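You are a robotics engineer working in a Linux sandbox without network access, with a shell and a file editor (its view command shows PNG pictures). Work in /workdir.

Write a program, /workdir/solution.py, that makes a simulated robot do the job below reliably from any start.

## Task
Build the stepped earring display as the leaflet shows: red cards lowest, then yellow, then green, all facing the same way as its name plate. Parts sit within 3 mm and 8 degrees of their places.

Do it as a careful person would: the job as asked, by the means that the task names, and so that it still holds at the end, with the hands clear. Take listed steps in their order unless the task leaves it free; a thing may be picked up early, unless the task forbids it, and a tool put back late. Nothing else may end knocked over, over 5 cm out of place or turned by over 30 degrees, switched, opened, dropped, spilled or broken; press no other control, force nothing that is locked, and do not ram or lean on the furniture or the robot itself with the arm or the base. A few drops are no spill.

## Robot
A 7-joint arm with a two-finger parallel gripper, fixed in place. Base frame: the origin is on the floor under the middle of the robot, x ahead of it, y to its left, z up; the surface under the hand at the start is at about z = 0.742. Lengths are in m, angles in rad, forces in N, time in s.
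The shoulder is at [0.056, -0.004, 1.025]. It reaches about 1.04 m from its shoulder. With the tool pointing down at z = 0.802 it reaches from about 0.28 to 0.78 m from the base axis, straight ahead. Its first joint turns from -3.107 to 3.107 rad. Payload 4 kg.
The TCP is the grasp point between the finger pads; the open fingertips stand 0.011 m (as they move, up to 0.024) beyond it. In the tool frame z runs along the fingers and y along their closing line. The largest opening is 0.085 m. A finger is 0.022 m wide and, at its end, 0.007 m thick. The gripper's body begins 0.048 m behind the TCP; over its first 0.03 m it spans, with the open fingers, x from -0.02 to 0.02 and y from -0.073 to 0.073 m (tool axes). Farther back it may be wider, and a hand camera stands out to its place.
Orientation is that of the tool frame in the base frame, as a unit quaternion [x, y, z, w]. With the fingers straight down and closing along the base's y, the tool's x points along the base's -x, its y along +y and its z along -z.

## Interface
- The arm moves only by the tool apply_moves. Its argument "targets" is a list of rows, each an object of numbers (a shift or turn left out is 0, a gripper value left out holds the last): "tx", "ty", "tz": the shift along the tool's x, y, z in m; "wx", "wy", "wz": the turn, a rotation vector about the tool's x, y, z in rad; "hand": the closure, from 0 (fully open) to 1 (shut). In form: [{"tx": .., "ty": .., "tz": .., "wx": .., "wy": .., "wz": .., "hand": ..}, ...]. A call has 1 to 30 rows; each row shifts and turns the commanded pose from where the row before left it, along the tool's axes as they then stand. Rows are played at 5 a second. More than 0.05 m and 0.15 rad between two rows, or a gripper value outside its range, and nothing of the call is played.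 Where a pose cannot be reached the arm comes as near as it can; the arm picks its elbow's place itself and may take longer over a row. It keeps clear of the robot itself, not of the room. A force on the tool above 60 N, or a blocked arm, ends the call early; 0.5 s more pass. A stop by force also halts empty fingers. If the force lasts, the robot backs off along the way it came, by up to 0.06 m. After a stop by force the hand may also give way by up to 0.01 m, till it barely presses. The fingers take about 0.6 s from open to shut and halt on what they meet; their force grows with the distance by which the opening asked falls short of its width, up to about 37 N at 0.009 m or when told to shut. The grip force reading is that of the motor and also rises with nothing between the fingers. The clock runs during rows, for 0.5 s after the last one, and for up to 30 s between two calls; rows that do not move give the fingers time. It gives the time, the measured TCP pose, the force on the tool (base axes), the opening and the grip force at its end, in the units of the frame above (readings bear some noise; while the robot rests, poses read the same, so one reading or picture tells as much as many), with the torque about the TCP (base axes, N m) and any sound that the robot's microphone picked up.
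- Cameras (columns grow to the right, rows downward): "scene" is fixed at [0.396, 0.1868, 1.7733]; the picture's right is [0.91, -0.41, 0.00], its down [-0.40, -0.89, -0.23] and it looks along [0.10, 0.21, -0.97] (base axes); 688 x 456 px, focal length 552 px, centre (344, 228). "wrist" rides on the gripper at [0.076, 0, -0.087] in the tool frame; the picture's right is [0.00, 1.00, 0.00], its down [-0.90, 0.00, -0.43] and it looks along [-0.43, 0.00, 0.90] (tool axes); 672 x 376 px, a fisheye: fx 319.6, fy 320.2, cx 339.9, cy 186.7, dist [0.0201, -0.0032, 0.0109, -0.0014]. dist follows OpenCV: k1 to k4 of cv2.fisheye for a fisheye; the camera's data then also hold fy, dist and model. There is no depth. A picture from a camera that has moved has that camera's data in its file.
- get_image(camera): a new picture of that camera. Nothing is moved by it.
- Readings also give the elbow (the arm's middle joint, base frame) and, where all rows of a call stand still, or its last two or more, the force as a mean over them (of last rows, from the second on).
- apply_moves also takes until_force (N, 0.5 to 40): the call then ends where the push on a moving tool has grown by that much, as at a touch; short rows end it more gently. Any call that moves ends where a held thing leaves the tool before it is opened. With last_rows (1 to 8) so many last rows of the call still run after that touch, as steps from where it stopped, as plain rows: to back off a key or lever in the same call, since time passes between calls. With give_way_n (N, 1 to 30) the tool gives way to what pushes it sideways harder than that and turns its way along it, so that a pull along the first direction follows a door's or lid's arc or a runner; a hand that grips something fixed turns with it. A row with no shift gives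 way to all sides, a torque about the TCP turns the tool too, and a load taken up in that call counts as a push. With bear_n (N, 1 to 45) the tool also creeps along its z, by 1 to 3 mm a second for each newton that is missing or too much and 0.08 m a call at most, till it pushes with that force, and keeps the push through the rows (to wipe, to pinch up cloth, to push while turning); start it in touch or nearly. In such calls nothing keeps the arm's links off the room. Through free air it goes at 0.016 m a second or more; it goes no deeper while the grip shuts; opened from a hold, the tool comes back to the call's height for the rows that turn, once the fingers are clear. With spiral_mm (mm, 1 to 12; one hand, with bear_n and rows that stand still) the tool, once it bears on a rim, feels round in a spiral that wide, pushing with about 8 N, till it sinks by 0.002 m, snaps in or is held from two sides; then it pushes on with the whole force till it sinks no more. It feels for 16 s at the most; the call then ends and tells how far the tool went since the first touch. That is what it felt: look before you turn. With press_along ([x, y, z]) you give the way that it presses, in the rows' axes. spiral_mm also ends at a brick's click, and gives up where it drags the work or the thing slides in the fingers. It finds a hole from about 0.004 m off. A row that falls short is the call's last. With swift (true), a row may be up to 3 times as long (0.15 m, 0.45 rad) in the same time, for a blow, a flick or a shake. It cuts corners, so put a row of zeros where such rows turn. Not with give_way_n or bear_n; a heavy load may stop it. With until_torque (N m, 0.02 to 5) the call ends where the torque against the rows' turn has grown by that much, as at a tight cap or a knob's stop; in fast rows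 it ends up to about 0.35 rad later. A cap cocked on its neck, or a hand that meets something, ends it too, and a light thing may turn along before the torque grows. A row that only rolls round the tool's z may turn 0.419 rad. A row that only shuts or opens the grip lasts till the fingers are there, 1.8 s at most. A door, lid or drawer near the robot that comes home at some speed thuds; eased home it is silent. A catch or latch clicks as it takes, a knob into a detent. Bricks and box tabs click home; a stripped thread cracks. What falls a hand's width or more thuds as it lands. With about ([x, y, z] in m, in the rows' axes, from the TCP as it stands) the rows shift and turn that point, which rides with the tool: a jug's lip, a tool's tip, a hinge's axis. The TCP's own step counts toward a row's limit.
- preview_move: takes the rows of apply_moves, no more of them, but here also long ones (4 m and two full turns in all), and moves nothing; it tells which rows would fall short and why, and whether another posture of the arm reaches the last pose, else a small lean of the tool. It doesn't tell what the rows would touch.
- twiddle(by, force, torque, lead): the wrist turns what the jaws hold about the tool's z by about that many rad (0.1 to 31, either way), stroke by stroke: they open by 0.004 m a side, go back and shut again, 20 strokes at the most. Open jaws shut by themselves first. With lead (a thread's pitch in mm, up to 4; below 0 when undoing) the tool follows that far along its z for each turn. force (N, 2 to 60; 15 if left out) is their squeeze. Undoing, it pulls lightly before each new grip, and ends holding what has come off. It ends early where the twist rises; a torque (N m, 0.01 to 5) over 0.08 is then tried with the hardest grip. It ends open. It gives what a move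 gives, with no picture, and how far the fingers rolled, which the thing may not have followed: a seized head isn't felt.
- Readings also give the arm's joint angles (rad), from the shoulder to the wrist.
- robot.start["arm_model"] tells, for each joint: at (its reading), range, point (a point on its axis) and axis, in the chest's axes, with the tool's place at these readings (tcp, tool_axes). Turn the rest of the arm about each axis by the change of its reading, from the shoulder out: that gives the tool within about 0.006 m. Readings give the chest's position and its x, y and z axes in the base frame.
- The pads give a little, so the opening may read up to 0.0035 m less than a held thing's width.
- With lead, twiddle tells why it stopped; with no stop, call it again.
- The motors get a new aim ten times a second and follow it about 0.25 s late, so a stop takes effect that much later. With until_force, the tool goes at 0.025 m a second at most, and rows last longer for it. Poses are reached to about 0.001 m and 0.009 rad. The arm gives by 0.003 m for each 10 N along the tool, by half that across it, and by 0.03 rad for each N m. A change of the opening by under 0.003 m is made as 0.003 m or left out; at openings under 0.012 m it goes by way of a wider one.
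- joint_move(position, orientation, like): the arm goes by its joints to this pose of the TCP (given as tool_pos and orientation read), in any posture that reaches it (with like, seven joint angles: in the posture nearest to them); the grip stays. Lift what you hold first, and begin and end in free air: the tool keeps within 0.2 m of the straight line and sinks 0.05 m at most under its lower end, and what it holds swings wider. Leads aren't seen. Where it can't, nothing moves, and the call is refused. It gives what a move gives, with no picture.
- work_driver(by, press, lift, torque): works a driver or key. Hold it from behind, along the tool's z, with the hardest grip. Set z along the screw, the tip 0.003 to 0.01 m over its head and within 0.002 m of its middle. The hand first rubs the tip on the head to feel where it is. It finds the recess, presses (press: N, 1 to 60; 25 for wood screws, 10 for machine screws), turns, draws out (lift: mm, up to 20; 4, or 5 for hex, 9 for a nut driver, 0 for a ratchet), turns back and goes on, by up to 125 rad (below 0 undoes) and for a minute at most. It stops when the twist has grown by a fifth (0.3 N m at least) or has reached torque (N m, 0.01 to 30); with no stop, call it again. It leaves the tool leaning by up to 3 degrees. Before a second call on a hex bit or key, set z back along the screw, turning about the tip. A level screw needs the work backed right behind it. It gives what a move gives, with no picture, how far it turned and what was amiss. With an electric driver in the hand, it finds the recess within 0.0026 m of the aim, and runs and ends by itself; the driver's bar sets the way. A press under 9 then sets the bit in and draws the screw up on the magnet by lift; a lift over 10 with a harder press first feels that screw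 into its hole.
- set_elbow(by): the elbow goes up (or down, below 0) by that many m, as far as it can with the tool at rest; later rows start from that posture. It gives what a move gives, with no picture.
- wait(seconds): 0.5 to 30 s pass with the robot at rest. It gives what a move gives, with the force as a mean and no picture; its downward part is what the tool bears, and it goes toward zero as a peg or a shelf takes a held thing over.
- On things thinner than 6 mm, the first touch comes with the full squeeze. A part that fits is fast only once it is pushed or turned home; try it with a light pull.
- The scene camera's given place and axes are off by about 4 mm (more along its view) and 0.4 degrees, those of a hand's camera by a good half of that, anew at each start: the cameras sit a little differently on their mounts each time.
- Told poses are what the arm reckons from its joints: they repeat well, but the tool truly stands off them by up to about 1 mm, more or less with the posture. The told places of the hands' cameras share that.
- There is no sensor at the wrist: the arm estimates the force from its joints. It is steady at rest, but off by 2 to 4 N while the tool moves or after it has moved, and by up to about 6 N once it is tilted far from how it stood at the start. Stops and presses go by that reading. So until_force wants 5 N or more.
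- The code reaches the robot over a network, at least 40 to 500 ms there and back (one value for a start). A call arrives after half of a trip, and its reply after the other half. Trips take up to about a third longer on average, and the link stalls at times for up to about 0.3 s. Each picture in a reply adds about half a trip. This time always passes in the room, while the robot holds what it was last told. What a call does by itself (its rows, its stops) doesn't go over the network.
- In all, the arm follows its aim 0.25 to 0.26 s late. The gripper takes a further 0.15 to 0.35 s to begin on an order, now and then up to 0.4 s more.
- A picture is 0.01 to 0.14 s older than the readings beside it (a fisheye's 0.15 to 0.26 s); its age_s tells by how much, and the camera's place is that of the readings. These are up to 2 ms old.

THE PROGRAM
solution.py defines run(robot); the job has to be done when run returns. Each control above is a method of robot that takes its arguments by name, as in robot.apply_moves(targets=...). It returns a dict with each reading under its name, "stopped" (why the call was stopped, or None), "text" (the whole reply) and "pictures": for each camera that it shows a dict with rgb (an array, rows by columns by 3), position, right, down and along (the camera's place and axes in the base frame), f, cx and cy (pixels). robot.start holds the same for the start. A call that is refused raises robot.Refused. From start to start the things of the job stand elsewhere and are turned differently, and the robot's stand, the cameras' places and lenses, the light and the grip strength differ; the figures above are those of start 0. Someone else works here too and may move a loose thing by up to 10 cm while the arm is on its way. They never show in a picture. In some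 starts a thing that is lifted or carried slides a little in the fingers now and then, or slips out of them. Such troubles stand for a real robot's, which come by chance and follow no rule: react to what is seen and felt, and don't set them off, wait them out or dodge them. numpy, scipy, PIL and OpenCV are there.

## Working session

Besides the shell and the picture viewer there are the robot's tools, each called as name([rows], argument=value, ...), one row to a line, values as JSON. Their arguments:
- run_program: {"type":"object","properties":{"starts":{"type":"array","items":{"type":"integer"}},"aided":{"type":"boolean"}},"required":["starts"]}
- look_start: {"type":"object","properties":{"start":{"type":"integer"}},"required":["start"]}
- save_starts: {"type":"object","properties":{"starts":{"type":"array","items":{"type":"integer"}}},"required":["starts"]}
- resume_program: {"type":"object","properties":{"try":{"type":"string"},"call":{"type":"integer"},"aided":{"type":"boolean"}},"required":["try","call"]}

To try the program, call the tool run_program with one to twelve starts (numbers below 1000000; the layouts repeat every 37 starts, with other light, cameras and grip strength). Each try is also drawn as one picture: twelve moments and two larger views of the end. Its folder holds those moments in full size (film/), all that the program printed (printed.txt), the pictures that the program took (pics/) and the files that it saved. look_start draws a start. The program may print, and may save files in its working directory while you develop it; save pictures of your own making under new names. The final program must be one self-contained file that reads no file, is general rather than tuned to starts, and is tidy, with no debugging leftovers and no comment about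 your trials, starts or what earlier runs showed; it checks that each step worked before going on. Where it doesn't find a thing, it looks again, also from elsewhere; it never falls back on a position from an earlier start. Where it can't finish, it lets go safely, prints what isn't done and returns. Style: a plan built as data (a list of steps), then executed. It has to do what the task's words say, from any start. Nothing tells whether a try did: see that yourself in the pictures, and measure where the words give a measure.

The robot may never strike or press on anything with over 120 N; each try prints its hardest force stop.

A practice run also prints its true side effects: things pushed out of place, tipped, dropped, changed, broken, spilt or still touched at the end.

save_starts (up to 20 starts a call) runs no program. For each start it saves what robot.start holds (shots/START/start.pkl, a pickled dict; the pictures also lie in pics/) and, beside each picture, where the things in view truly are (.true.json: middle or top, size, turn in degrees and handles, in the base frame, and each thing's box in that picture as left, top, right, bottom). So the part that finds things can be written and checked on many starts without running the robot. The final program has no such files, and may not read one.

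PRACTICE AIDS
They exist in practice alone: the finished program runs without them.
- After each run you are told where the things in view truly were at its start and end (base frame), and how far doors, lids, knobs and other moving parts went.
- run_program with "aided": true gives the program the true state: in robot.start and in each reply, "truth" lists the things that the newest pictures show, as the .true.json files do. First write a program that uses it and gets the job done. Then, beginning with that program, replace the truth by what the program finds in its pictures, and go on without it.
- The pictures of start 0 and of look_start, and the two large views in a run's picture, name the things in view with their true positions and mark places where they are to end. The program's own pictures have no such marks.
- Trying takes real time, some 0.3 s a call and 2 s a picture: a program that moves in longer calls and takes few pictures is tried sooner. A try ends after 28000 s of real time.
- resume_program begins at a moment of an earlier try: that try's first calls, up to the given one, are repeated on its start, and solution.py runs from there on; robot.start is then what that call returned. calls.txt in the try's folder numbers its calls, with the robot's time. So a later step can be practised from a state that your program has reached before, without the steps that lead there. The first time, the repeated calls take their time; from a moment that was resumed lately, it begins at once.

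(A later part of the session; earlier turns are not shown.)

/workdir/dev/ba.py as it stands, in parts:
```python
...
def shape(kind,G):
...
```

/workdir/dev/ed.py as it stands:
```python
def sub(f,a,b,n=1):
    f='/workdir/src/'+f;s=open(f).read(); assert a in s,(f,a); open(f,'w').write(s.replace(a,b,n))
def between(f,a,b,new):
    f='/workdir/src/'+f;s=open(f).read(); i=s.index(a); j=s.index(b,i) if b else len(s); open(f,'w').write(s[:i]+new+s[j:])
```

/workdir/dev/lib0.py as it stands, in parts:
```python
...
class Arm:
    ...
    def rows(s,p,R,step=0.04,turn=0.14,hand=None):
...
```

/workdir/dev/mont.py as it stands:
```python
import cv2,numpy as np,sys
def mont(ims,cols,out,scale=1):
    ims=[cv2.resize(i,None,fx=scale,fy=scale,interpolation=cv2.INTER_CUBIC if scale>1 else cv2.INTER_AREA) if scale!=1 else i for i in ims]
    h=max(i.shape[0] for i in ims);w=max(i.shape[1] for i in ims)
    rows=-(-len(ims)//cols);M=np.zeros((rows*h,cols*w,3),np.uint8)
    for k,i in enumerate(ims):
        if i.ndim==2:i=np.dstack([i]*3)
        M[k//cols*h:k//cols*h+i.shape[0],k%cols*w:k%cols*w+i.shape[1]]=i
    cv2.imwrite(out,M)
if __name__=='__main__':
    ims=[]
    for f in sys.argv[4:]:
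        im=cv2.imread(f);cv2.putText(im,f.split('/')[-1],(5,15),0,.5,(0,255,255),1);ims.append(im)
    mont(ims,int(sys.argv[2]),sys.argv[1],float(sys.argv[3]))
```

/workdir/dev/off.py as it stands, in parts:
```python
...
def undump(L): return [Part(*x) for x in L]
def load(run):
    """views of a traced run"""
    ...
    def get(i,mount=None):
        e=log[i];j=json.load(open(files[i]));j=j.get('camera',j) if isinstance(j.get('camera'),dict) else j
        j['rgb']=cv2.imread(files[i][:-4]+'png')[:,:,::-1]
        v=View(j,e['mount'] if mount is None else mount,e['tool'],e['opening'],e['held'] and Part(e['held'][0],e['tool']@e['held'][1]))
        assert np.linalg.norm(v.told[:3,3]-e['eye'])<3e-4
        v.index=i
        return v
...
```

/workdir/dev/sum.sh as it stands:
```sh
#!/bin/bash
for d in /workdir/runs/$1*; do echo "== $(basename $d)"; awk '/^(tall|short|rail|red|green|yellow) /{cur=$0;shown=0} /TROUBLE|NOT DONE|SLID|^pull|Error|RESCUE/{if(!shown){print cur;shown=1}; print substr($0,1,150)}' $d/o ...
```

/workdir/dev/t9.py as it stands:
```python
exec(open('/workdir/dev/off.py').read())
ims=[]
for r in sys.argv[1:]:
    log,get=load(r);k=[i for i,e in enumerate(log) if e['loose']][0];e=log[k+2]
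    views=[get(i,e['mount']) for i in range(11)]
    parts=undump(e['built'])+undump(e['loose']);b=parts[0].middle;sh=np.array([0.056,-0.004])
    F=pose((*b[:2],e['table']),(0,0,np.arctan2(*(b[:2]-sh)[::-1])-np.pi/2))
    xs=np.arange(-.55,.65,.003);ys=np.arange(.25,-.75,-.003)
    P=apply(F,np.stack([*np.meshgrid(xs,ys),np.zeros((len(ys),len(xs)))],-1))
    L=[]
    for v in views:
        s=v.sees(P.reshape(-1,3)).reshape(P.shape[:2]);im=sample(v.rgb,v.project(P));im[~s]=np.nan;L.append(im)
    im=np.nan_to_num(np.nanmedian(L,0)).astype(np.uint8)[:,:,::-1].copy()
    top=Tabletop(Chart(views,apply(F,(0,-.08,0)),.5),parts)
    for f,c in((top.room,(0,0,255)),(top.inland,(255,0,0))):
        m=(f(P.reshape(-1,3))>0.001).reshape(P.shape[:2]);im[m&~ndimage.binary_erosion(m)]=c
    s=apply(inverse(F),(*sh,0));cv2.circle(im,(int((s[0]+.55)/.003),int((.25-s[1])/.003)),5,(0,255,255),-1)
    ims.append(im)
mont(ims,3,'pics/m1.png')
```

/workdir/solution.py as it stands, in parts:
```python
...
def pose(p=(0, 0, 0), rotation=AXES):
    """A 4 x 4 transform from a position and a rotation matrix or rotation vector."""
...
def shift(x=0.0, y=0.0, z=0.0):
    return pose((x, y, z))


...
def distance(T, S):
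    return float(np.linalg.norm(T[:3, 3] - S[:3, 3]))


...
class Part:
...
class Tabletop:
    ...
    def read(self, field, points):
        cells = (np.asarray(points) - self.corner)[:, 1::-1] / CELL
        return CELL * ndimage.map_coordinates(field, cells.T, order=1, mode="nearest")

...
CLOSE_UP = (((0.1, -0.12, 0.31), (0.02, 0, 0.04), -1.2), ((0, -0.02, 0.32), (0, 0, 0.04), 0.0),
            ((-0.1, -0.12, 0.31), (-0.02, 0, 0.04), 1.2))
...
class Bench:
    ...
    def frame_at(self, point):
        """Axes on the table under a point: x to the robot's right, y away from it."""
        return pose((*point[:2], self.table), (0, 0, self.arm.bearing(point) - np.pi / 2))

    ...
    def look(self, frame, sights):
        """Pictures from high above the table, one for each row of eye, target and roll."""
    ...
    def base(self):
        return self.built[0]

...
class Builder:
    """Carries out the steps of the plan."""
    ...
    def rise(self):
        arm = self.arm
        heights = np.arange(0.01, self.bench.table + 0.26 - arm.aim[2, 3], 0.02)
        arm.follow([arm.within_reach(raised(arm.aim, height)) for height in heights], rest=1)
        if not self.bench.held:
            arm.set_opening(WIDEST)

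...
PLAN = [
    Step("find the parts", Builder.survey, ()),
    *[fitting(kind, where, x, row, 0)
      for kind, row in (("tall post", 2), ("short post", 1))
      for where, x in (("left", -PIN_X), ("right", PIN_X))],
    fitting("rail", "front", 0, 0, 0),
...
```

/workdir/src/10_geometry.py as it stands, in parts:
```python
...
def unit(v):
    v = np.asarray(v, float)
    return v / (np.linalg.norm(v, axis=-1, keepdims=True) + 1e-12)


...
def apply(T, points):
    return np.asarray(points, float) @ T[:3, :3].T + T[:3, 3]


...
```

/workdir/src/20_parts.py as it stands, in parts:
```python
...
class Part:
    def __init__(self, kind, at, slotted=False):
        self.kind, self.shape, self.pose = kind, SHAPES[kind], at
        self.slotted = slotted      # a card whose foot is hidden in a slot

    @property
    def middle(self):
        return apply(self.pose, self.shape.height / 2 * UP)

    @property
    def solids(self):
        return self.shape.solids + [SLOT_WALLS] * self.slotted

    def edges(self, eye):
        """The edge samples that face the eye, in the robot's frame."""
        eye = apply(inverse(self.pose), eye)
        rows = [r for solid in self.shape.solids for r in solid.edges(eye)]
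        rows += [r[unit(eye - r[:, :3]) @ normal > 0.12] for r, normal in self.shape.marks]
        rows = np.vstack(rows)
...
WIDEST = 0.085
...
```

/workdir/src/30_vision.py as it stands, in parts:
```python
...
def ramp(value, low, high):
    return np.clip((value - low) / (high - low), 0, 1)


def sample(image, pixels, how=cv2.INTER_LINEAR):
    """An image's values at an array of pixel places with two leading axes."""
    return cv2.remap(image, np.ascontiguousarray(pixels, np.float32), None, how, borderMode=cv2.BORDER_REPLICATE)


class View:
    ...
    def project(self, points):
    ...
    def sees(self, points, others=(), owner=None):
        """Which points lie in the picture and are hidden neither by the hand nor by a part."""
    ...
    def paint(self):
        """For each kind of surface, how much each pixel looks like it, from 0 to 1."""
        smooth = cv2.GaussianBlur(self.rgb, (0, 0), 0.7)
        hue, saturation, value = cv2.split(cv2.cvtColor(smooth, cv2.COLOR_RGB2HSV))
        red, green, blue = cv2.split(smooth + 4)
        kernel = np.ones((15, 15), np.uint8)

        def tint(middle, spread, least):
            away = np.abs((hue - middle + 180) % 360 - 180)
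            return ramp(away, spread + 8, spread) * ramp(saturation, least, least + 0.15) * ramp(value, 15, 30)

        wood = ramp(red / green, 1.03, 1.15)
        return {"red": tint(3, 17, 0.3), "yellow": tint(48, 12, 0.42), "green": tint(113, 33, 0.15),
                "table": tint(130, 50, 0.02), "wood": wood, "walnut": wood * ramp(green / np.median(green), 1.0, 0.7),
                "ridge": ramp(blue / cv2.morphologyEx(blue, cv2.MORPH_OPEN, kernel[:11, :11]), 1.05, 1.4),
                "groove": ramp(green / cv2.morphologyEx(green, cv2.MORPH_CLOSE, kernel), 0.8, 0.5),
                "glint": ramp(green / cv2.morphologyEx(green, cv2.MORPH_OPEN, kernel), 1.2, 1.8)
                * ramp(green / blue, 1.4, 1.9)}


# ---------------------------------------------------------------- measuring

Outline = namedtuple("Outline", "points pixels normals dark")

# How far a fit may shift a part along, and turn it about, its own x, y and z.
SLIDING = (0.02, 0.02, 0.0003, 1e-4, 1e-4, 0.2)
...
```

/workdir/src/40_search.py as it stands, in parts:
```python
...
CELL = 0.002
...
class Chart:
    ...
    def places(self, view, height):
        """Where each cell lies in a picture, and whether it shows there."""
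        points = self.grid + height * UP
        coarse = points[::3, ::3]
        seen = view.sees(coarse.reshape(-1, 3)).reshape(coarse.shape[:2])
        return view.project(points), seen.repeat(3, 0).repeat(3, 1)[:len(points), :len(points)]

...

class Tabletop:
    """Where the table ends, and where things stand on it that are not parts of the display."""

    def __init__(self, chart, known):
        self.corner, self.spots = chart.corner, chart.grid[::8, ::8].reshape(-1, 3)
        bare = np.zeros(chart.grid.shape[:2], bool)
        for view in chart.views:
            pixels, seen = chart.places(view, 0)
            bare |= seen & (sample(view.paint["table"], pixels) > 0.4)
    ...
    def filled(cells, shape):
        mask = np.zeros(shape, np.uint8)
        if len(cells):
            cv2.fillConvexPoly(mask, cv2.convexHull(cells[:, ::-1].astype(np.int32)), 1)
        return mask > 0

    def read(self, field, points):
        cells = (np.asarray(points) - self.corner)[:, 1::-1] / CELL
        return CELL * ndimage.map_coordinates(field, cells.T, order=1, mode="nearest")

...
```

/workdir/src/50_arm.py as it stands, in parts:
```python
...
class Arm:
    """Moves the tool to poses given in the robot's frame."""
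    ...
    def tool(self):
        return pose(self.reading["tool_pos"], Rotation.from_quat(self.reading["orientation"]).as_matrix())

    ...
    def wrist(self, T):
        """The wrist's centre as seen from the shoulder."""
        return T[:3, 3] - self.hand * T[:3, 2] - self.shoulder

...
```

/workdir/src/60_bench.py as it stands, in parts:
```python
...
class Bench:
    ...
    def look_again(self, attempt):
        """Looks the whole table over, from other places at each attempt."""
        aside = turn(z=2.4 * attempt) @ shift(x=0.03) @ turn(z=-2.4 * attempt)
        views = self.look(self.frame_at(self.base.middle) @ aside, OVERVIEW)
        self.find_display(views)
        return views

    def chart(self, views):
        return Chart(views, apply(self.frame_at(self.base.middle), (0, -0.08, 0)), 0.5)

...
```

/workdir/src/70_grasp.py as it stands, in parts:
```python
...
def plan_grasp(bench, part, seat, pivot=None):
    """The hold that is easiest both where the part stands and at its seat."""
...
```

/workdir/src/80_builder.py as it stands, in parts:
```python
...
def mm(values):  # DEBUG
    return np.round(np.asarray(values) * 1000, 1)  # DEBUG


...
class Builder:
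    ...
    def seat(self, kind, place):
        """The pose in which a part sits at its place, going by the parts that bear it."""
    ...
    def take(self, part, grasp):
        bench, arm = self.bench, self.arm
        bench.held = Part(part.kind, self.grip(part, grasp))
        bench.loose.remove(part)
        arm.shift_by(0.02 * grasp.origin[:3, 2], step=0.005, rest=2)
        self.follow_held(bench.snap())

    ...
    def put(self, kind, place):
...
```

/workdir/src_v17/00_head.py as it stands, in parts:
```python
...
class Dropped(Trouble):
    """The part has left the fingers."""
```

View /workdir/pics/m1.png

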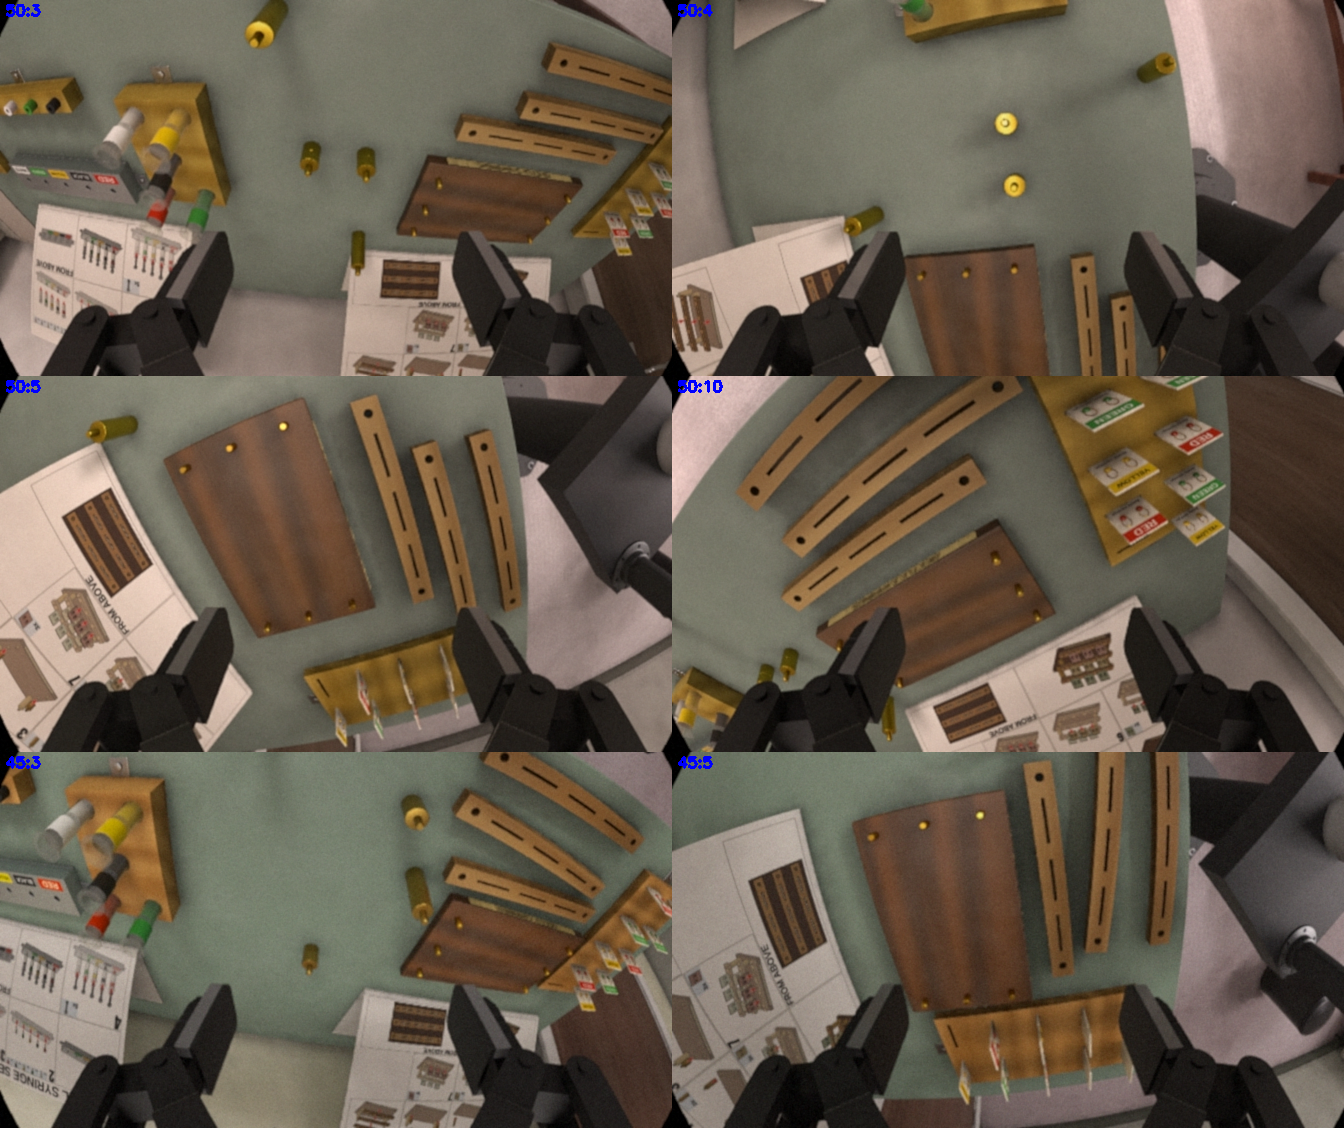

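```bash
cd /workdir && cat > dev/mk.py <<'E'
# mk.py body.py run:logindex ... -> solution.py that restores the state nearest to robot.start and runs body(builder)
import sys,glob,pickle,base64,zlib
states=[]
for a in sys.argv[2:]:
    r,i=a.split(':');d=glob.glob('/workdir/runs/'+r)[-1]
    st=pickle.load(open(d+'/start.pkl','rb'));st.pop('text',None)
    for p in st['pictures'].values(): p['rgb']=p['rgb'][:2,:2]
    states.append((st,pickle.load(open(d+'/log.pkl','rb'))[int(i)]))
src=''.join(open(f).read() for f in sorted(glob.glob('/workdir/src/*.py')))
src+=open(sys.argv[1]).read()
if states: src+='''
def run(robot):
    import pickle,base64,zlib
    now=robot.start
    st,e=min(pickle.loads(zlib.decompress(base64.b64decode(%r))),key=lambda s:abs(s[1]['t']-now['t']))
    robot.start=st;B=Builder(robot);b=B.bench
    B.arm.reading=robot.wait(seconds=0.5);B.arm.aim=B.arm.tool
    b.mount,b.table=e['mount'],e['table'];b.built=[Part(*x) for x in e['built']];b.loose=[Part(*x) for x in e['loose']]
    for s in PLAN:
        for p in b.built:
            if s.arguments and p.kind==s.arguments[0] and distance(p.pose,b.base.pose@shift(*s.arguments[1]))<.01: B.fitted[s.arguments[1]]=p
    body(B)
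'''%base64.b64encode(zlib.compress(pickle.dumps(states)))
else: src+='''
def run(robot): body(Builder(robot))
'''
open('/workdir/solution.py','w').write(src+open('/workdir/dev/trace.py').read())
E
cat > dev/b1.py <<'E'
def body(B):
    b,arm=B.bench,B.arm
    B.rise()
    F=b.frame_at(b.base.middle)
    b.look(F,(((0.3,-0.3,0.33),(0.4,-0.55,0),-1.0),((0.42,-0.4,0.33),(0.5,-0.65,0),-1.0),((0.4,-0.6,0.33),(0.45,-0.7,0),0.0),((0.4,-0.5,0.3),(0.3,-0.5,0),0.0)))
    views=b.look(b.frame_at(np.array([.31,.6,0])),CLOSE_UP)
E
python dev/mk.py dev/b1.py '018*t50:63'; sed -n '176,181p' runs/018_start50/calls.txt | cut -c1-150
```

```text
176 353.7 s apply_moves
177 353.8 s get_image
178 356.6 s apply_moves
179 358.2 s apply_moves
180 360.2 s apply_moves
181 364.2 s apply_moves
```

resume_program(try="018_start50", call=178)

```text
start 50: the program ran to its end; ended at 387 s after 17 calls; force stops 0; side effects: none; picture: runs/019_start50/film.png
truly, at the start (base frame, m): display base middle [0.394, 0.483, 0.758], turned -32.0 degrees; short post middle [0.526, 0.322, 0.765], turned 149.0 degrees; short post middle [0.581, 0.288, 0.765], turned 117.0 degrees; tall post middle [0.529, 0.128, 0.78], turned -2.0 degrees; tall post middle [0.604, 0.482, 0.78], turned -79.0 degrees; card rail middle [0.199, 0.313, 0.751], turned -27.0 degrees; card rail middle [0.234, 0.365, 0.751], turned -28.0 degrees; card rail middle [0.311, 0.376, 0.751], turned -30.0 degrees; red earring card middle [0.076, 0.574, 0.778], turned -30.0 degrees; red earring card middle [0.082, 0.432, 0.778], turned -30.0 degrees; red earring card middle [0.172, 0.588, 0.778], turned -30.0 degrees; yellow earring card middle [0.016, 0.471, 0.778], turned -30.0 degrees; yellow earring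 card middle [0.142, 0.536, 0.778], turned -30.0 degrees; yellow earring card middle [0.137, 0.678, 0.778], turned -30.0 degrees; green earring card middle [0.046, 0.522, 0.778], turned -30.0 degrees; green earring card middle [0.107, 0.626, 0.778], turned -30.0 degrees
truly, at the end (base frame, m): display base middle [0.394, 0.483, 0.758], turned -32.0 degrees; short post middle [0.305, 0.539, 0.781], turned -122.0 degrees; short post middle [0.483, 0.428, 0.781], turned 40.0 degrees; tall post middle [0.334, 0.585, 0.796], turned -34.0 degrees; tall post middle [0.512, 0.475, 0.796], turned -25.0 degrees; card rail middle [0.423, 0.531, 0.827], turned 148.0 degrees; card rail middle [0.394, 0.484, 0.797], turned -32.0 degrees; card rail middle [0.365, 0.437, 0.767], turned 148.0 degrees; red earring card middle [0.076, 0.574, 0.778], turned -30.0 degrees; red earring card middle [0.082, 0.432, 0.778], turned -30.0 degrees; red earring card middle [0.172, 0.588, 0.778], turned -30.0 degrees; yellow earring card middle [0.016, 0.471, 0.778], turned -30.0 degrees; yellow earring card middle [0.142, 0.536, 0.778], turned -30.0 degrees; yellow earring card middle [0.137, 0.678, 0.778], turned -30.0 degrees; green earring card middle [0.046, 0.522, 0.778], turned -30.0 degrees; green earring card middle [0.107, 0.626, 0.778], turned -30.0 degrees
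cpu 0 pics 7
```

```bash
cd /workdir && cat runs/019*/out.txt; ls runs/019*/pics | head; python dev/mont.py 2>/dev/null; python - <<'E'
import sys,glob,cv2;sys.path.insert(0,'dev')
from mont import mont
f=sorted(glob.glob('runs/019*/pics/*wrist.png'));print(len(f))
mont([cv2.imread(x) for x in f[-7:-1]],2,'pics/m1.png')
E
```

```text
217_wrist.json
217_wrist.png
219_wrist.json
219_wrist.png
221_wrist.json
221_wrist.png
223_wrist.json
223_wrist.png
225_wrist.json
225_wrist.png
7
```

View /workdir/pics/m1.png

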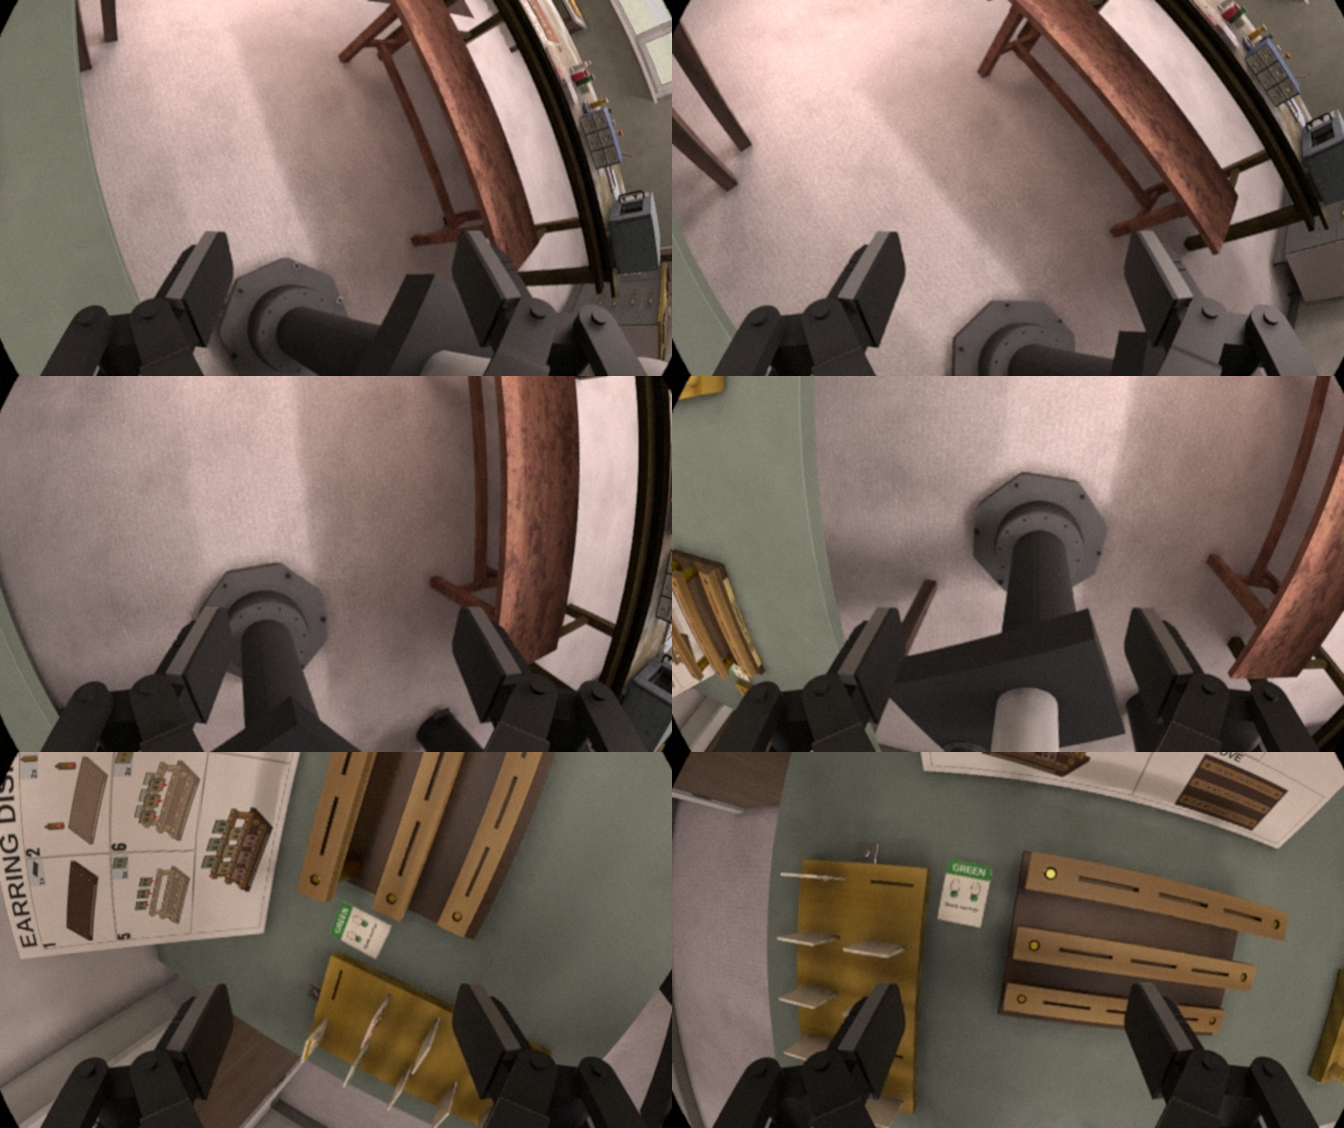

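```bash
cd /workdir && sed -i 's|key=lambda f:int(os.path.basename(f).split(._.)\[0\]))\[1:\]|key=lambda f:int(os.path.basename(f).split("_")[0]))[-len(log):]|' dev/off.py && cat > dev/t10.py <<'E'
exec(open('/workdir/dev/off.py').read())
for d in sorted(glob.glob('runs/01[678]*')):
    r=os.path.basename(d);log,get=load(r);k=[i for i,e in enumerate(log) if e['loose']][0];e=log[k+2]
    views=[get(i,e['mount']) for i in range(11)]
    parts=undump(e['built'])+undump(e['loose']);B=parts[0].pose
    def col(P,owner=None,vs=views):
        return np.vstack([sample(v.rgb,v.project(P)[None])[0,v.sees(P,parts,owner)] for v in vs]+[np.zeros((0,3))])
    t=col(apply(B,[(x,y,0) for x in np.linspace(-.16,.16,20) for y in (-.1,-.09,.09,.1)]))
    c=np.vstack([col(apply(p.pose,[(x,.0013,z) for x in(-.015,0,.015) for z in(.02,.03,.04,.05)]),p,[v for v in views if unit(v.eye-p.middle)@p.pose[:3,1]>.3]) for p in parts if p.slotted])
    po=np.vstack([col(apply(p.pose,[(0,0,z) for z in(.01,.02)]),None) if 0 else np.vstack([sample(v.rgb,v.project(p.middle[None])[None])[0,v.sees(p.middle[None],set(parts)-{p})] for v in views]) for p in parts if 'post' in p.kind])
    ch=lambda a:np.median(np.log((a[:,[0,2]]+4)/(a[:,1:2]+4)),0)
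    print(r[-3:],'table',ch(t),'%3.0f'%np.median(t[:,1]),'card-table',ch(c)-ch(t),'%.2f'%(np.median(c[:,1])/np.median(t[:,1])),'post',ch(po)-ch(t))
E
python -W ignore dev/t10.py
```

```text
t10 table [-0.07 -0.18] 172 card-table [ 0.19 -0.07] 0.75 post [ 0.19 -0.92]
t11 table [-0.1  -0.16] 110 card-table [ 0.26 -0.07] 0.88 post [ 0.25 -1.1 ]
t14 table [-0.06 -0.22] 142 card-table [ 0.13 -0.11] 0.90 post [ 0.19 -1.07]
t19 table [ 0.   -0.18] 104 card-table [ 0.17 -0.09] 1.01 post [ 0.27 -0.82]
t21 table [-0.05 -0.14] 118 card-table [ 0.18 -0.1 ] 0.85 post [ 0.29 -1.15]
rt9 table [-0.13 -0.22] 120 card-table [ 0.24 -0.1 ] 0.72 post [ 0.24 -0.59]
t40 table [ 0.01 -0.24] 125 card-table [ 0.19 -0.01] 0.96 post [ 0.22 -1.02]
t41 table [-0.15 -0.01] 140 card-table [ 0.19 -0.17] 0.77 post [ 0.18 -0.9 ]
t42 table [-0.09 -0.1 ]  95 card-table [ 0.19 -0.08] 0.89 post [ 0.22 -0.91]
t43 table [-0.09 -0.24]  74 card-table [ 0.26 -0.14] 1.10 post [ 0.24 -1.67]
t44 table [-0.02 -0.19]  75 card-table [ 0.17 -0.14] 0.97 post [ 0.26 -0.93]
t47 table [ 0.01 -0.14] 112 card-table [ 0.17 -0.06] 1.13 post [ 0.27 -0.73]
t48 table [-0.05 -0.09] 108 card-table [ 0.25 -0.05] 0.83 post [ 0.28 -0.64]
t53 table [-0.12 -0.22] 119 card-table [ 0.2  -0.12] 1.18 post [ 0.17 -1.  ]
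t58 table [-0.07 -0.19]  71 card-table [ 0.26 -0.05] 1.32 post [ 0.32 -0.92]
t59 table [-0.01 -0.15] 143 card-table [ 0.21 -0.03] 0.74 post [ 0.2  -0.93]
t68 table [-0.09 -0.19] 132 card-table [ 0.18 -0.08] 0.83 post [ 0.19 -0.86]
t71 table [-0.19 -0.2 ] 123 card-table [0.23 0.  ] 0.69 post [ 0.24 -0.82]
105 table [-0.05 -0.14]  92 card-table [ 0.24 -0.16] 1.30 post [ 0.26 -1.23]
t45 table [-0.04 -0.15]  78 card-table [ 0.21 -0.14] 1.06 post [ 0.24 -0.77]
t50 table [ 0.02 -0.13]  94 card-table [ 0.16 -0.11] 1.05 post [ 0.15 -1.43]
t54 table [-0.13 -0.22] 104 card-table [ 0.19 -0.1 ] 0.96 post [ 0.32 -0.89]
t55 table [-0.07 -0.09] 116 card-table [ 0.22 -0.08] 0.84 post [ 0.32 -0.63]
t56 table [-0.18 -0.1 ] 143 card-table [ 0.2  -0.12] 0.83 post [ 0.24 -0.88]
t60 table [-0.04 -0.05] 101 card-table [ 0.2  -0.11] 1.11 post [ 0.29 -0.91]
t62 table [-0.19 -0.28] 112 card-table [ 0.25 -0.06] 1.04 post [ 0.3  -0.88]
t67 table [-0.08 -0.14]  78 card-table [ 0.22 -0.07] 0.84 post [ 0.27 -1.12]
t84 table [-0.06 -0.11] 142 card-table [ 0.18 -0.07] 0.72 post [ 0.24 -0.95]
t85 table [-0.02 -0.16] 104 card-table [ 0.2  -0.06] 0.90 post [ 0.26 -0.79]
t96 table [-0.1   0.01] 122 card-table [ 0.23 -0.18] 0.93 post [ 0.23 -0.85]
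```

```bash
cd /workdir && cat > /tmp/e.py <<'E'
exec(open('/workdir/dev/ed.py').read())
sub('30_vision.py','''                "table": tint(130, 50, 0.02), "wood": wood,''','''                "wood": wood,''')
sub('30_vision.py','''                * ramp(green / blue, 1.4, 1.9)}
''','''                * ramp(green / blue, 1.4, 1.9)}

    def like(self, colour, tolerance, darkest):
        """How near each pixel is to a colour in any shade down to darkest times as bright, from 0 to 1."""
        red, green, blue = cv2.split(np.log((cv2.GaussianBlur(self.rgb, (0, 0), 1.2) + 4) / np.float32(colour + 4)))
        away = np.hypot(red - green, 0.7 * (blue - green))
        return ramp(away, 1.3 * tolerance, 0.7 * tolerance) * ramp(np.exp(green), 0.7 * darkest, 1.3 * darkest)
''')
between('40_search.py','class Tabletop','    def read(self','''def filled(corners, shape):
    """A mask of the convex hull of some places, given as column and row."""
    mask = np.zeros(shape, np.uint8)
    if len(corners):
        cv2.fillConvexPoly(mask, cv2.convexHull(np.rint(corners).astype(np.int32)), 1)
    return mask > 0


class Tabletop:
    """The table's colour, where it ends, and where things stand on it that are not parts of the display."""

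    def __init__(self, chart, known):
        self.corner, self.spots = chart.corner, chart.grid[::8, ::8].reshape(-1, 3)
        around = apply(known[0].pose, list(itertools.product(np.linspace(-0.16, 0.16, 40), (-0.095, 0.095), [0])))
        self.colour = np.median(np.vstack([sample(view.rgb, view.project(around)[None])[0, view.sees(around, known)]
                                           for view in chart.views]), axis=0)
        bare = np.zeros(chart.grid.shape[:2], bool)
        votes = np.zeros(bare.shape)
        for view in chart.views:
            pixels, seen = chart.places(view, 0)
            alike = ndimage.binary_opening(sample(view.like(self.colour, 0.08, 0.3), pixels) > 0.5, iterations=2)
            bare |= seen & alike
            votes += seen * (alike - 0.5)
        labels = ndimage.label(ndimage.binary_opening(votes > 0, iterations=3))[0]
        largest = np.bincount(labels.ravel(), minlength=2)[1:].argmax() + 1
        top = filled(np.argwhere(labels == largest)[:, ::-1], bare.shape)
        covered = top & ~bare
        for part in known:
            if not part.slotted:
                covered &= ~filled((part.skin - self.corner)[:, :2] / CELL, bare.shape)
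        covered = ndimage.binary_fill_holes(ndimage.binary_opening(covered, np.ones((7, 7))))
        self.from_things = ndimage.distance_transform_edt(~covered) - ndimage.distance_transform_edt(covered)
        self.from_edge = ndimage.distance_transform_edt(top) - ndimage.distance_transform_edt(~top)

''')
sub('20_parts.py','''    @property
    def solids(self):''','''    @property
    def skin(self):
        return apply(self.pose, skin(self.kind))

    @property
    def solids(self):''')
E
python /tmp/e.py; python -W ignore dev/t9.py '018*t85' '018*t50' '018*t84' '018*t45' '018*t62' '018*t105' '018*t96' '017*t40' '016*t14'
```

```text
(no output)
```

View /workdir/pics/m1.png

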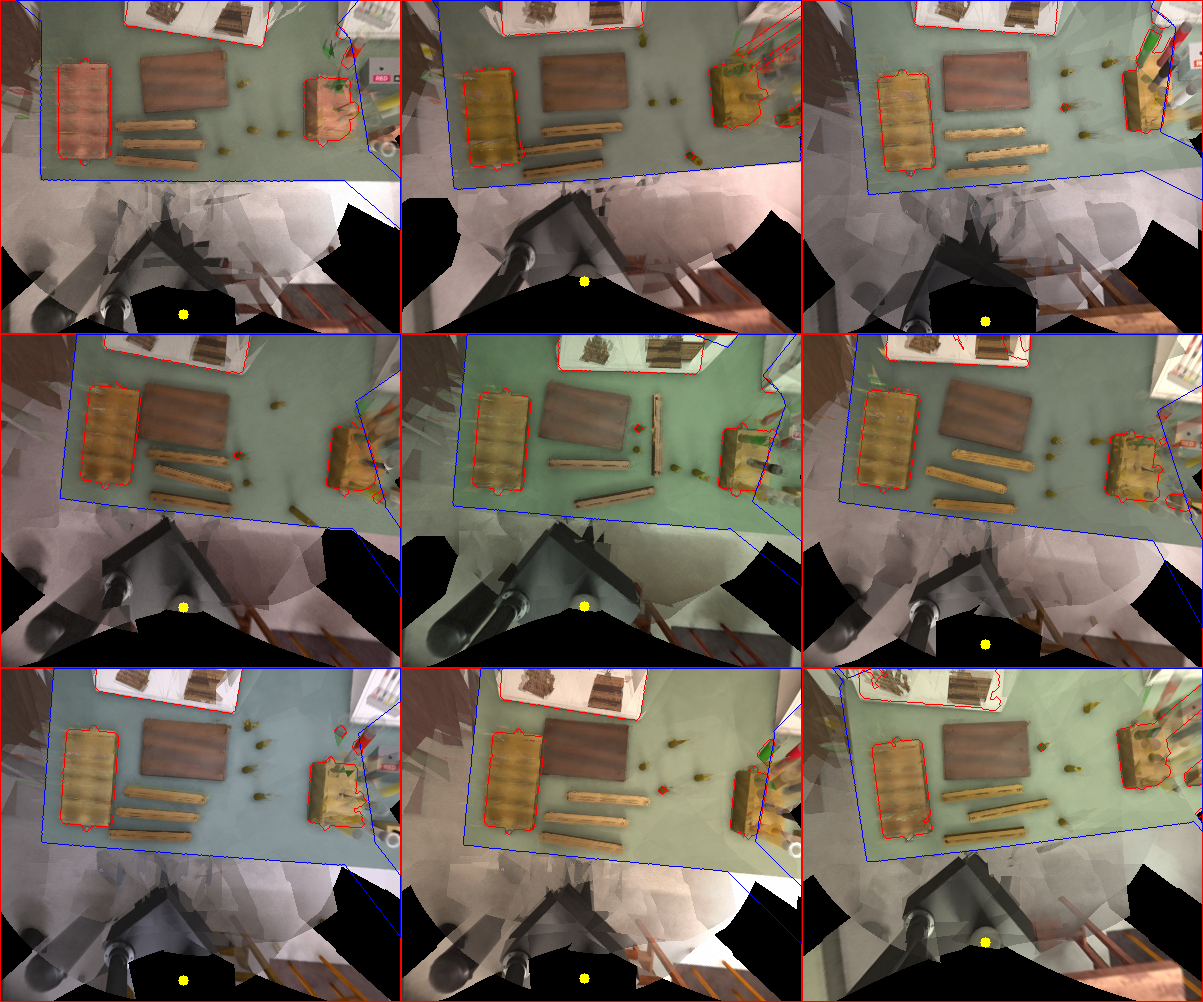

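```bash
cd /workdir && cat > /tmp/e.py <<'E'
exec(open('/workdir/dev/ed.py').read())
sub('40_search.py','''        covered = ndimage.binary_fill_holes(ndimage.binary_opening(covered, np.ones((7, 7))))
''','''        covered = ndimage.binary_fill_holes(ndimage.binary_opening(covered, np.ones((7, 7))))
        covered = ndimage.binary_propagation(ndimage.binary_erosion(covered, iterations=12), mask=covered)
''')
E
python /tmp/e.py; cat > dev/inject.py <<'E'
INJECT=[]
_play=Arm.play
def _play2(self,rows,**o):
    if INJECT and self.opening<0.03 and not o:
        if INJECT[0]<len(rows):
            r=INJECT.pop();rows=rows[:r+3];rows[r]['hand']=float(1-(self.opening+0.006)/WIDEST)
            _play(self,rows);_play(self,[{'hand':1.0},{'tx':0.0}]);print('INJECTED',r,mm(self.tool[:3,3]))
            raise Dropped('the part has slipped out of the fingers')
        INJECT[0]-=len(rows)
    return _play(self,rows,**o)
Arm.play=_play2
E
cat dev/inject.py > dev/b2.py; cat >> dev/b2.py <<'E'
def body(B):
    b,arm=B.bench,B.arm
    for s in PLAN[:9]: s.action(B,*s.arguments)
    rng=np.random.default_rng(int(b.base.pose[0,3]*1e5))
    for k,s in enumerate(PLAN[9:17]):
        if k in (2,5): s.action(B,*s.arguments);continue
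        kind,place=s.arguments
        try:
            B.take(*min([(p,plan_grasp(b,p,B.seat(kind,place))) for p in b.loose if p.kind==kind],key=lambda x:x[1].cost))
            INJECT.append(int(rng.integers(1,11)));B.put(kind,place)
        except Trouble as t: print(t);b.held=None;INJECT.clear();B.rise()
    b.look_again(0);b.look(b.frame_at(b.base.middle)@shift(x=-.18),CLOSE_UP)
E
python dev/mk.py dev/b2.py
```

```text
(no output)
```

run_program(starts=[45,50,105,62], aided=true)

```text
start 45: the program ran to its end; ended at 403 s after 181 calls; force stops 0; side effects: none; picture: runs/020_start45/film.png
truly, at the start (base frame, m): display base middle [0.382, 0.464, 0.749], turned -43.0 degrees; short post middle [0.622, 0.339, 0.756], turned 173.0 degrees; short post middle [0.424, 0.197, 0.756], turned -107.0 degrees; tall post middle [0.451, 0.278, 0.771], turned -30.0 degrees; tall post middle [0.492, 0.054, 0.771], turned -163.0 degrees; card rail middle [0.255, 0.248, 0.742], turned -44.0 degrees; card rail middle [0.302, 0.299, 0.742], turned -50.0 degrees; card rail middle [0.323, 0.359, 0.742], turned -41.0 degrees; red earring card middle [0.142, 0.568, 0.769], turned -41.0 degrees; red earring card middle [0.121, 0.427, 0.769], turned -41.0 degrees; red earring card middle [0.239, 0.563, 0.769], turned -41.0 degrees; yellow earring card middle [0.064, 0.477, 0.769], turned -41.0 degrees; yellow earring card middle [0.2, 0.518, 0.769], turned -41.0 degrees; yellow earring card middle [0.221, 0.658, 0.769], turned -41.0 degrees; green earring card middle [0.103, 0.523, 0.769], turned -41.0 degrees; green earring card middle [0.182, 0.613, 0.769], turned -41.0 degrees
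truly, at the end (base frame, m): display base middle [0.382, 0.464, 0.749], turned -43.0 degrees; short post middle [0.305, 0.535, 0.772], turned -155.0 degrees; short post middle [0.458, 0.393, 0.772], turned -90.0 degrees; tall post middle [0.342, 0.575, 0.787], turned -58.0 degrees; tall post middle [0.496, 0.433, 0.787], turned -86.0 degrees; card rail middle [0.418, 0.504, 0.818], turned 137.0 degrees; card rail middle [0.382, 0.464, 0.788], turned 137.0 degrees; card rail middle [0.344, 0.424, 0.758], turned 138.0 degrees; red earring card middle [0.142, 0.568, 0.769], turned -41.0 degrees; red earring card middle [0.121, 0.427, 0.769], turned -41.0 degrees; red earring card middle [0.239, 0.563, 0.769], turned -41.0 degrees; yellow earring card middle [0.064, 0.477, 0.769], turned -41.0 degrees; yellow earring card middle [0.2, 0.518, 0.769], turned -41.0 degrees; yellow earring card middle [0.221, 0.658, 0.769], turned -41.0 degrees; green earring card middle [0.103, 0.523, 0.769], turned -41.0 degrees; green earring card middle [0.182, 0.613, 0.769], turned -41.0 degrees
cpu 29 pics 63

start 50: the program ran to its end; ended at 556 s after 246 calls; force stops 0; side effects: none; picture: runs/020_start50/film.png
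truly, at the start (base frame, m): display base middle [0.394, 0.483, 0.758], turned -32.0 degrees; short post middle [0.526, 0.322, 0.765], turned 149.0 degrees; short post middle [0.581, 0.288, 0.765], turned 117.0 degrees; tall post middle [0.529, 0.128, 0.78], turned -2.0 degrees; tall post middle [0.604, 0.482, 0.78], turned -79.0 degrees; card rail middle [0.199, 0.313, 0.751], turned -27.0 degrees; card rail middle [0.234, 0.365, 0.751], turned -28.0 degrees; card rail middle [0.311, 0.376, 0.751], turned -30.0 degrees; red earring card middle [0.076, 0.574, 0.778], turned -30.0 degrees; red earring card middle [0.082, 0.432, 0.778], turned -30.0 degrees; red earring card middle [0.172, 0.588, 0.778], turned -30.0 degrees; yellow earring card middle [0.016, 0.471, 0.778], turned -30.0 degrees; yellow earring card middle [0.142, 0.536, 0.778], turned -30.0 degrees; yellow earring card middle [0.137, 0.678, 0.778], turned -30.0 degrees; green earring card middle [0.046, 0.522, 0.778], turned -30.0 degrees; green earring card middle [0.107, 0.626, 0.778], turned -30.0 degrees
truly, at the end (base frame, m): display base middle [0.394, 0.484, 0.758], turned -32.0 degrees; short post middle [0.253, 0.591, 0.754], turned 149.0 degrees; short post middle [0.305, 0.539, 0.781], turned -51.0 degrees; tall post middle [0.334, 0.585, 0.796], turned -34.0 degrees; tall post middle [0.512, 0.475, 0.796], turned -21.0 degrees; card rail middle [0.199, 0.313, 0.751], turned -27.0 degrees; card rail middle [0.234, 0.365, 0.751], turned -28.0 degrees; card rail middle [0.311, 0.376, 0.751], turned -30.0 degrees; red earring card middle [0.076, 0.574, 0.778], turned -30.0 degrees; red earring card middle [0.082, 0.432, 0.778], turned -30.0 degrees; red earring card middle [0.172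, 0.588, 0.778], turned -30.0 degrees; yellow earring card middle [0.016, 0.471, 0.778], turned -30.0 degrees; yellow earring card middle [0.142, 0.536, 0.778], turned -30.0 degrees; yellow earring card middle [0.137, 0.678, 0.778], turned -30.0 degrees; green earring card middle [0.046, 0.522, 0.778], turned -30.0 degrees; green earring card middle [0.107, 0.626, 0.778], turned -30.0 degrees
cpu 98 pics 96

start 105: the program ran to its end; ended at 415 s after 201 calls; force stops 0; side effects: none; picture: runs/020_start105/film.png
truly, at the start (base frame, m): display base middle [0.394, 0.589, 0.759], turned 138.0 degrees; short post middle [0.537, 0.427, 0.766], turned -160.0 degrees; short post middle [0.5, 0.393, 0.766], turned 152.0 degrees; tall post middle [0.638, 0.366, 0.781], turned 1.0 degrees; tall post middle [0.445, 0.298, 0.781], turned 122.0 degrees; card rail middle [0.234, 0.379, 0.752], turned -34.0 degrees; card rail middle [0.253, 0.456, 0.752], turned -44.0 degrees; card rail middle [0.347, 0.467, 0.752], turned 141.0 degrees; red earring card middle [0.08, 0.695, 0.779], turned -37.0 degrees; red earring card middle [0.069, 0.553, 0.779], turned -37.0 degrees; red earring card middle [0.177, 0.698, 0.779], turned -37.0 degrees; yellow earring card middle [0.009, 0.599, 0.779], turned -37.0 degrees; yellow earring card middle [0.141, 0.65, 0.779], turned -37.0 degrees; yellow earring card middle [0.152, 0.791, 0.779], turned -37.0 degrees; green earring card middle [0.044, 0.647, 0.779], turned -37.0 degrees; green earring card middle [0.116, 0.743, 0.779], turned -37.0 degrees
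truly, at the end (base frame, m): display base middle [0.373, 0.557, 0.759], turned 137.0 degrees; short post middle [0.296, 0.629, 0.782], turned 37.0 degrees; short post middle [0.45, 0.485, 0.782], turned -116.0 degrees; tall post middle [0.259, 0.589, 0.797], turned 33.0 degrees; tall post middle [0.412, 0.445, 0.797], turned -100.0 degrees; card rail middle [0.335, 0.518, 0.828], turned 137.0 degrees; card rail middle [0.373, 0.557, 0.798], turned -43.0 degrees; card rail middle [0.41, 0.596, 0.768], turned 137.0 degrees; red earring card middle [0.08, 0.695, 0.779], turned -37.0 degrees; red earring card middle [0.069, 0.553, 0.779], turned -37.0 degrees; red earring card middle [0.177, 0.698, 0.779], turned -37.0 degrees; yellow earring card middle [0.009, 0.599, 0.779], turned -37.0 degrees; yellow earring card middle [0.141, 0.65, 0.779], turned -37.0 degrees; yellow earring card middle [0.152, 0.791, 0.779], turned -37.0 degrees; green earring card middle [0.044, 0.647, 0.779], turned -37.0 degrees; green earring card middle [0.116, 0.743, 0.779], turned -37.0 degrees
cpu 31 pics 69

start 62: the program ran to its end; ended at 331 s after 129 calls; force stops 0; side effects: none; picture: runs/020_start62/film.png
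truly, at the start (base frame, m): display base middle [0.497, 0.353, 0.749], turned -60.0 degrees; short post middle [0.52, 0.173, 0.756], turned 127.0 degrees; short post middle [0.548, 0.052, 0.756], turned -105.0 degrees; tall post middle [0.578, -0.007, 0.771], turned 127.0 degrees; tall post middle [0.573, 0.207, 0.771], turned -174.0 degrees; card rail middle [0.369, 0.133, 0.742], turned 139.0 degrees; card rail middle [0.59, 0.153, 0.742], turned 38.0 degrees; card rail middle [0.398, 0.256, 0.742], turned -52.0 degrees; red earring card middle [0.263, 0.53, 0.769], turned -56.0 degrees; red earring card middle [0.206, 0.4, 0.769], turned -56.0 degrees; red earring card middle [0.356, 0.501, 0.769], turned -56.0 degrees; yellow earring card middle [0.164, 0.463, 0.769], turned -56.0 degrees; yellow earring card middle [0.306, 0.467, 0.769], turned -56.0 degrees; yellow earring card middle [0.363, 0.597, 0.769], turned -56.0 degrees; green earring card middle [0.214, 0.497, 0.769], turned -56.0 degrees; green earring card middle [0.313, 0.564, 0.769], turned -56.0 degrees
truly, at the end (base frame, m): display base middle [0.497, 0.353, 0.749], turned -60.0 degrees; short post middle [0.52, 0.173, 0.756], turned 127.0 degrees; short post middle [0.548, 0.052, 0.756], turned -105.0 degrees; tall post middle [0.492, 0.471, 0.787], turned 7.0 degrees; tall post middle [0.584, 0.239, 0.754], turned -176.0 degrees; card rail middle [0.369, 0.133, 0.742], turned 139.0 degrees; card rail middle [0.59, 0.153, 0.742], turned 38.0 degrees; card rail middle [0.398, 0.256, 0.742], turned -52.0 degrees; red earring card middle [0.263, 0.53, 0.769], turned -56.0 degrees; red earring card middle [0.206, 0.4, 0.769], turned -56.0 degrees; red earring card middle [0.356, 0.501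, 0.769], turned -56.0 degrees; yellow earring card middle [0.164, 0.463, 0.769], turned -56.0 degrees; yellow earring card middle [0.306, 0.467, 0.769], turned -56.0 degrees; yellow earring card middle [0.363, 0.597, 0.769], turned -56.0 degrees; green earring card middle [0.214, 0.497, 0.769], turned -56.0 degrees; green earring card middle [0.313, 0.564, 0.769], turned -56.0 degrees
cpu 71 pics 53
```

```bash
cd /workdir && tail -n 5 runs/020_start45/out.txt | cut -c1-200; dev/sum.sh 020 | awk '!s[$0]++' | cut -c1-110; grep -h "left the tool" runs/020*/moves.txt | cut -c1-60,130-200; grep -n "def skin\|^@lru\|def leant" solution.py
```

```text
joint angles: [1.121, 0.709, -0.255, 0.805, 0.168, 1.644, -2.044]
elbow: [0.184, 0.2429, 1.3449]
joints allow a turn about the tool's z of: [1.047, -5.411]
chest position: [0.0001, -0.0001, 1.0248]
chest axes: [[1.0, 0.0, 0.0], [0.0, 1.0, 0.0], [0.0, 0.0, 1.0]]
== 020_start105
rail [ 0.   -0.06  0.02] 238.4
pull 47.6 82.5 [-22.9 -36.4  -0. ]
pulled [-20.9 -33.6   1.8] [4.7, 4.6, -0.8] None
spirals 0 placed 7
== 020_start45
== 020_start50
short post [-0.1   0.    0.02] 133.1
TROUBLE the short post does not go into its seat
  slide 21.7 -0.02 0.37  held 42 [  0.2   0.  -21.7  -0.   -0.    0. ] 0.37 21.6 SLID
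  stock 13 RESCUE missing ['short post']
short post [0.1  0.   0.02] 366.8
TROUBLE no short post is found
  stock 12 RESCUE missing ['short post']
spirals 2 placed 9
== 020_start62
tall post [0.1  0.06 0.02] 106.5
TROUBLE the part has slipped out of the fingers
  stock 14 RESCUE missing ['tall post']
TROUBLE no tall post is found
spirals 0 placed 5
54 apply_moves 16 t 127.9 [570.5 325.6 839.7] q [ 0.81  0.92d in row 14: the held thing left the tool; the commanded pose is now th
71:def leant(T, angle, pivot):
150:    def skin(self, spacing):
196:    def skin(self, spacing):
271:    def skin(self):
298:@lru_cache(maxsize=None)
299:def skin(kind):
326:@lru_cache(maxsize=None)
```

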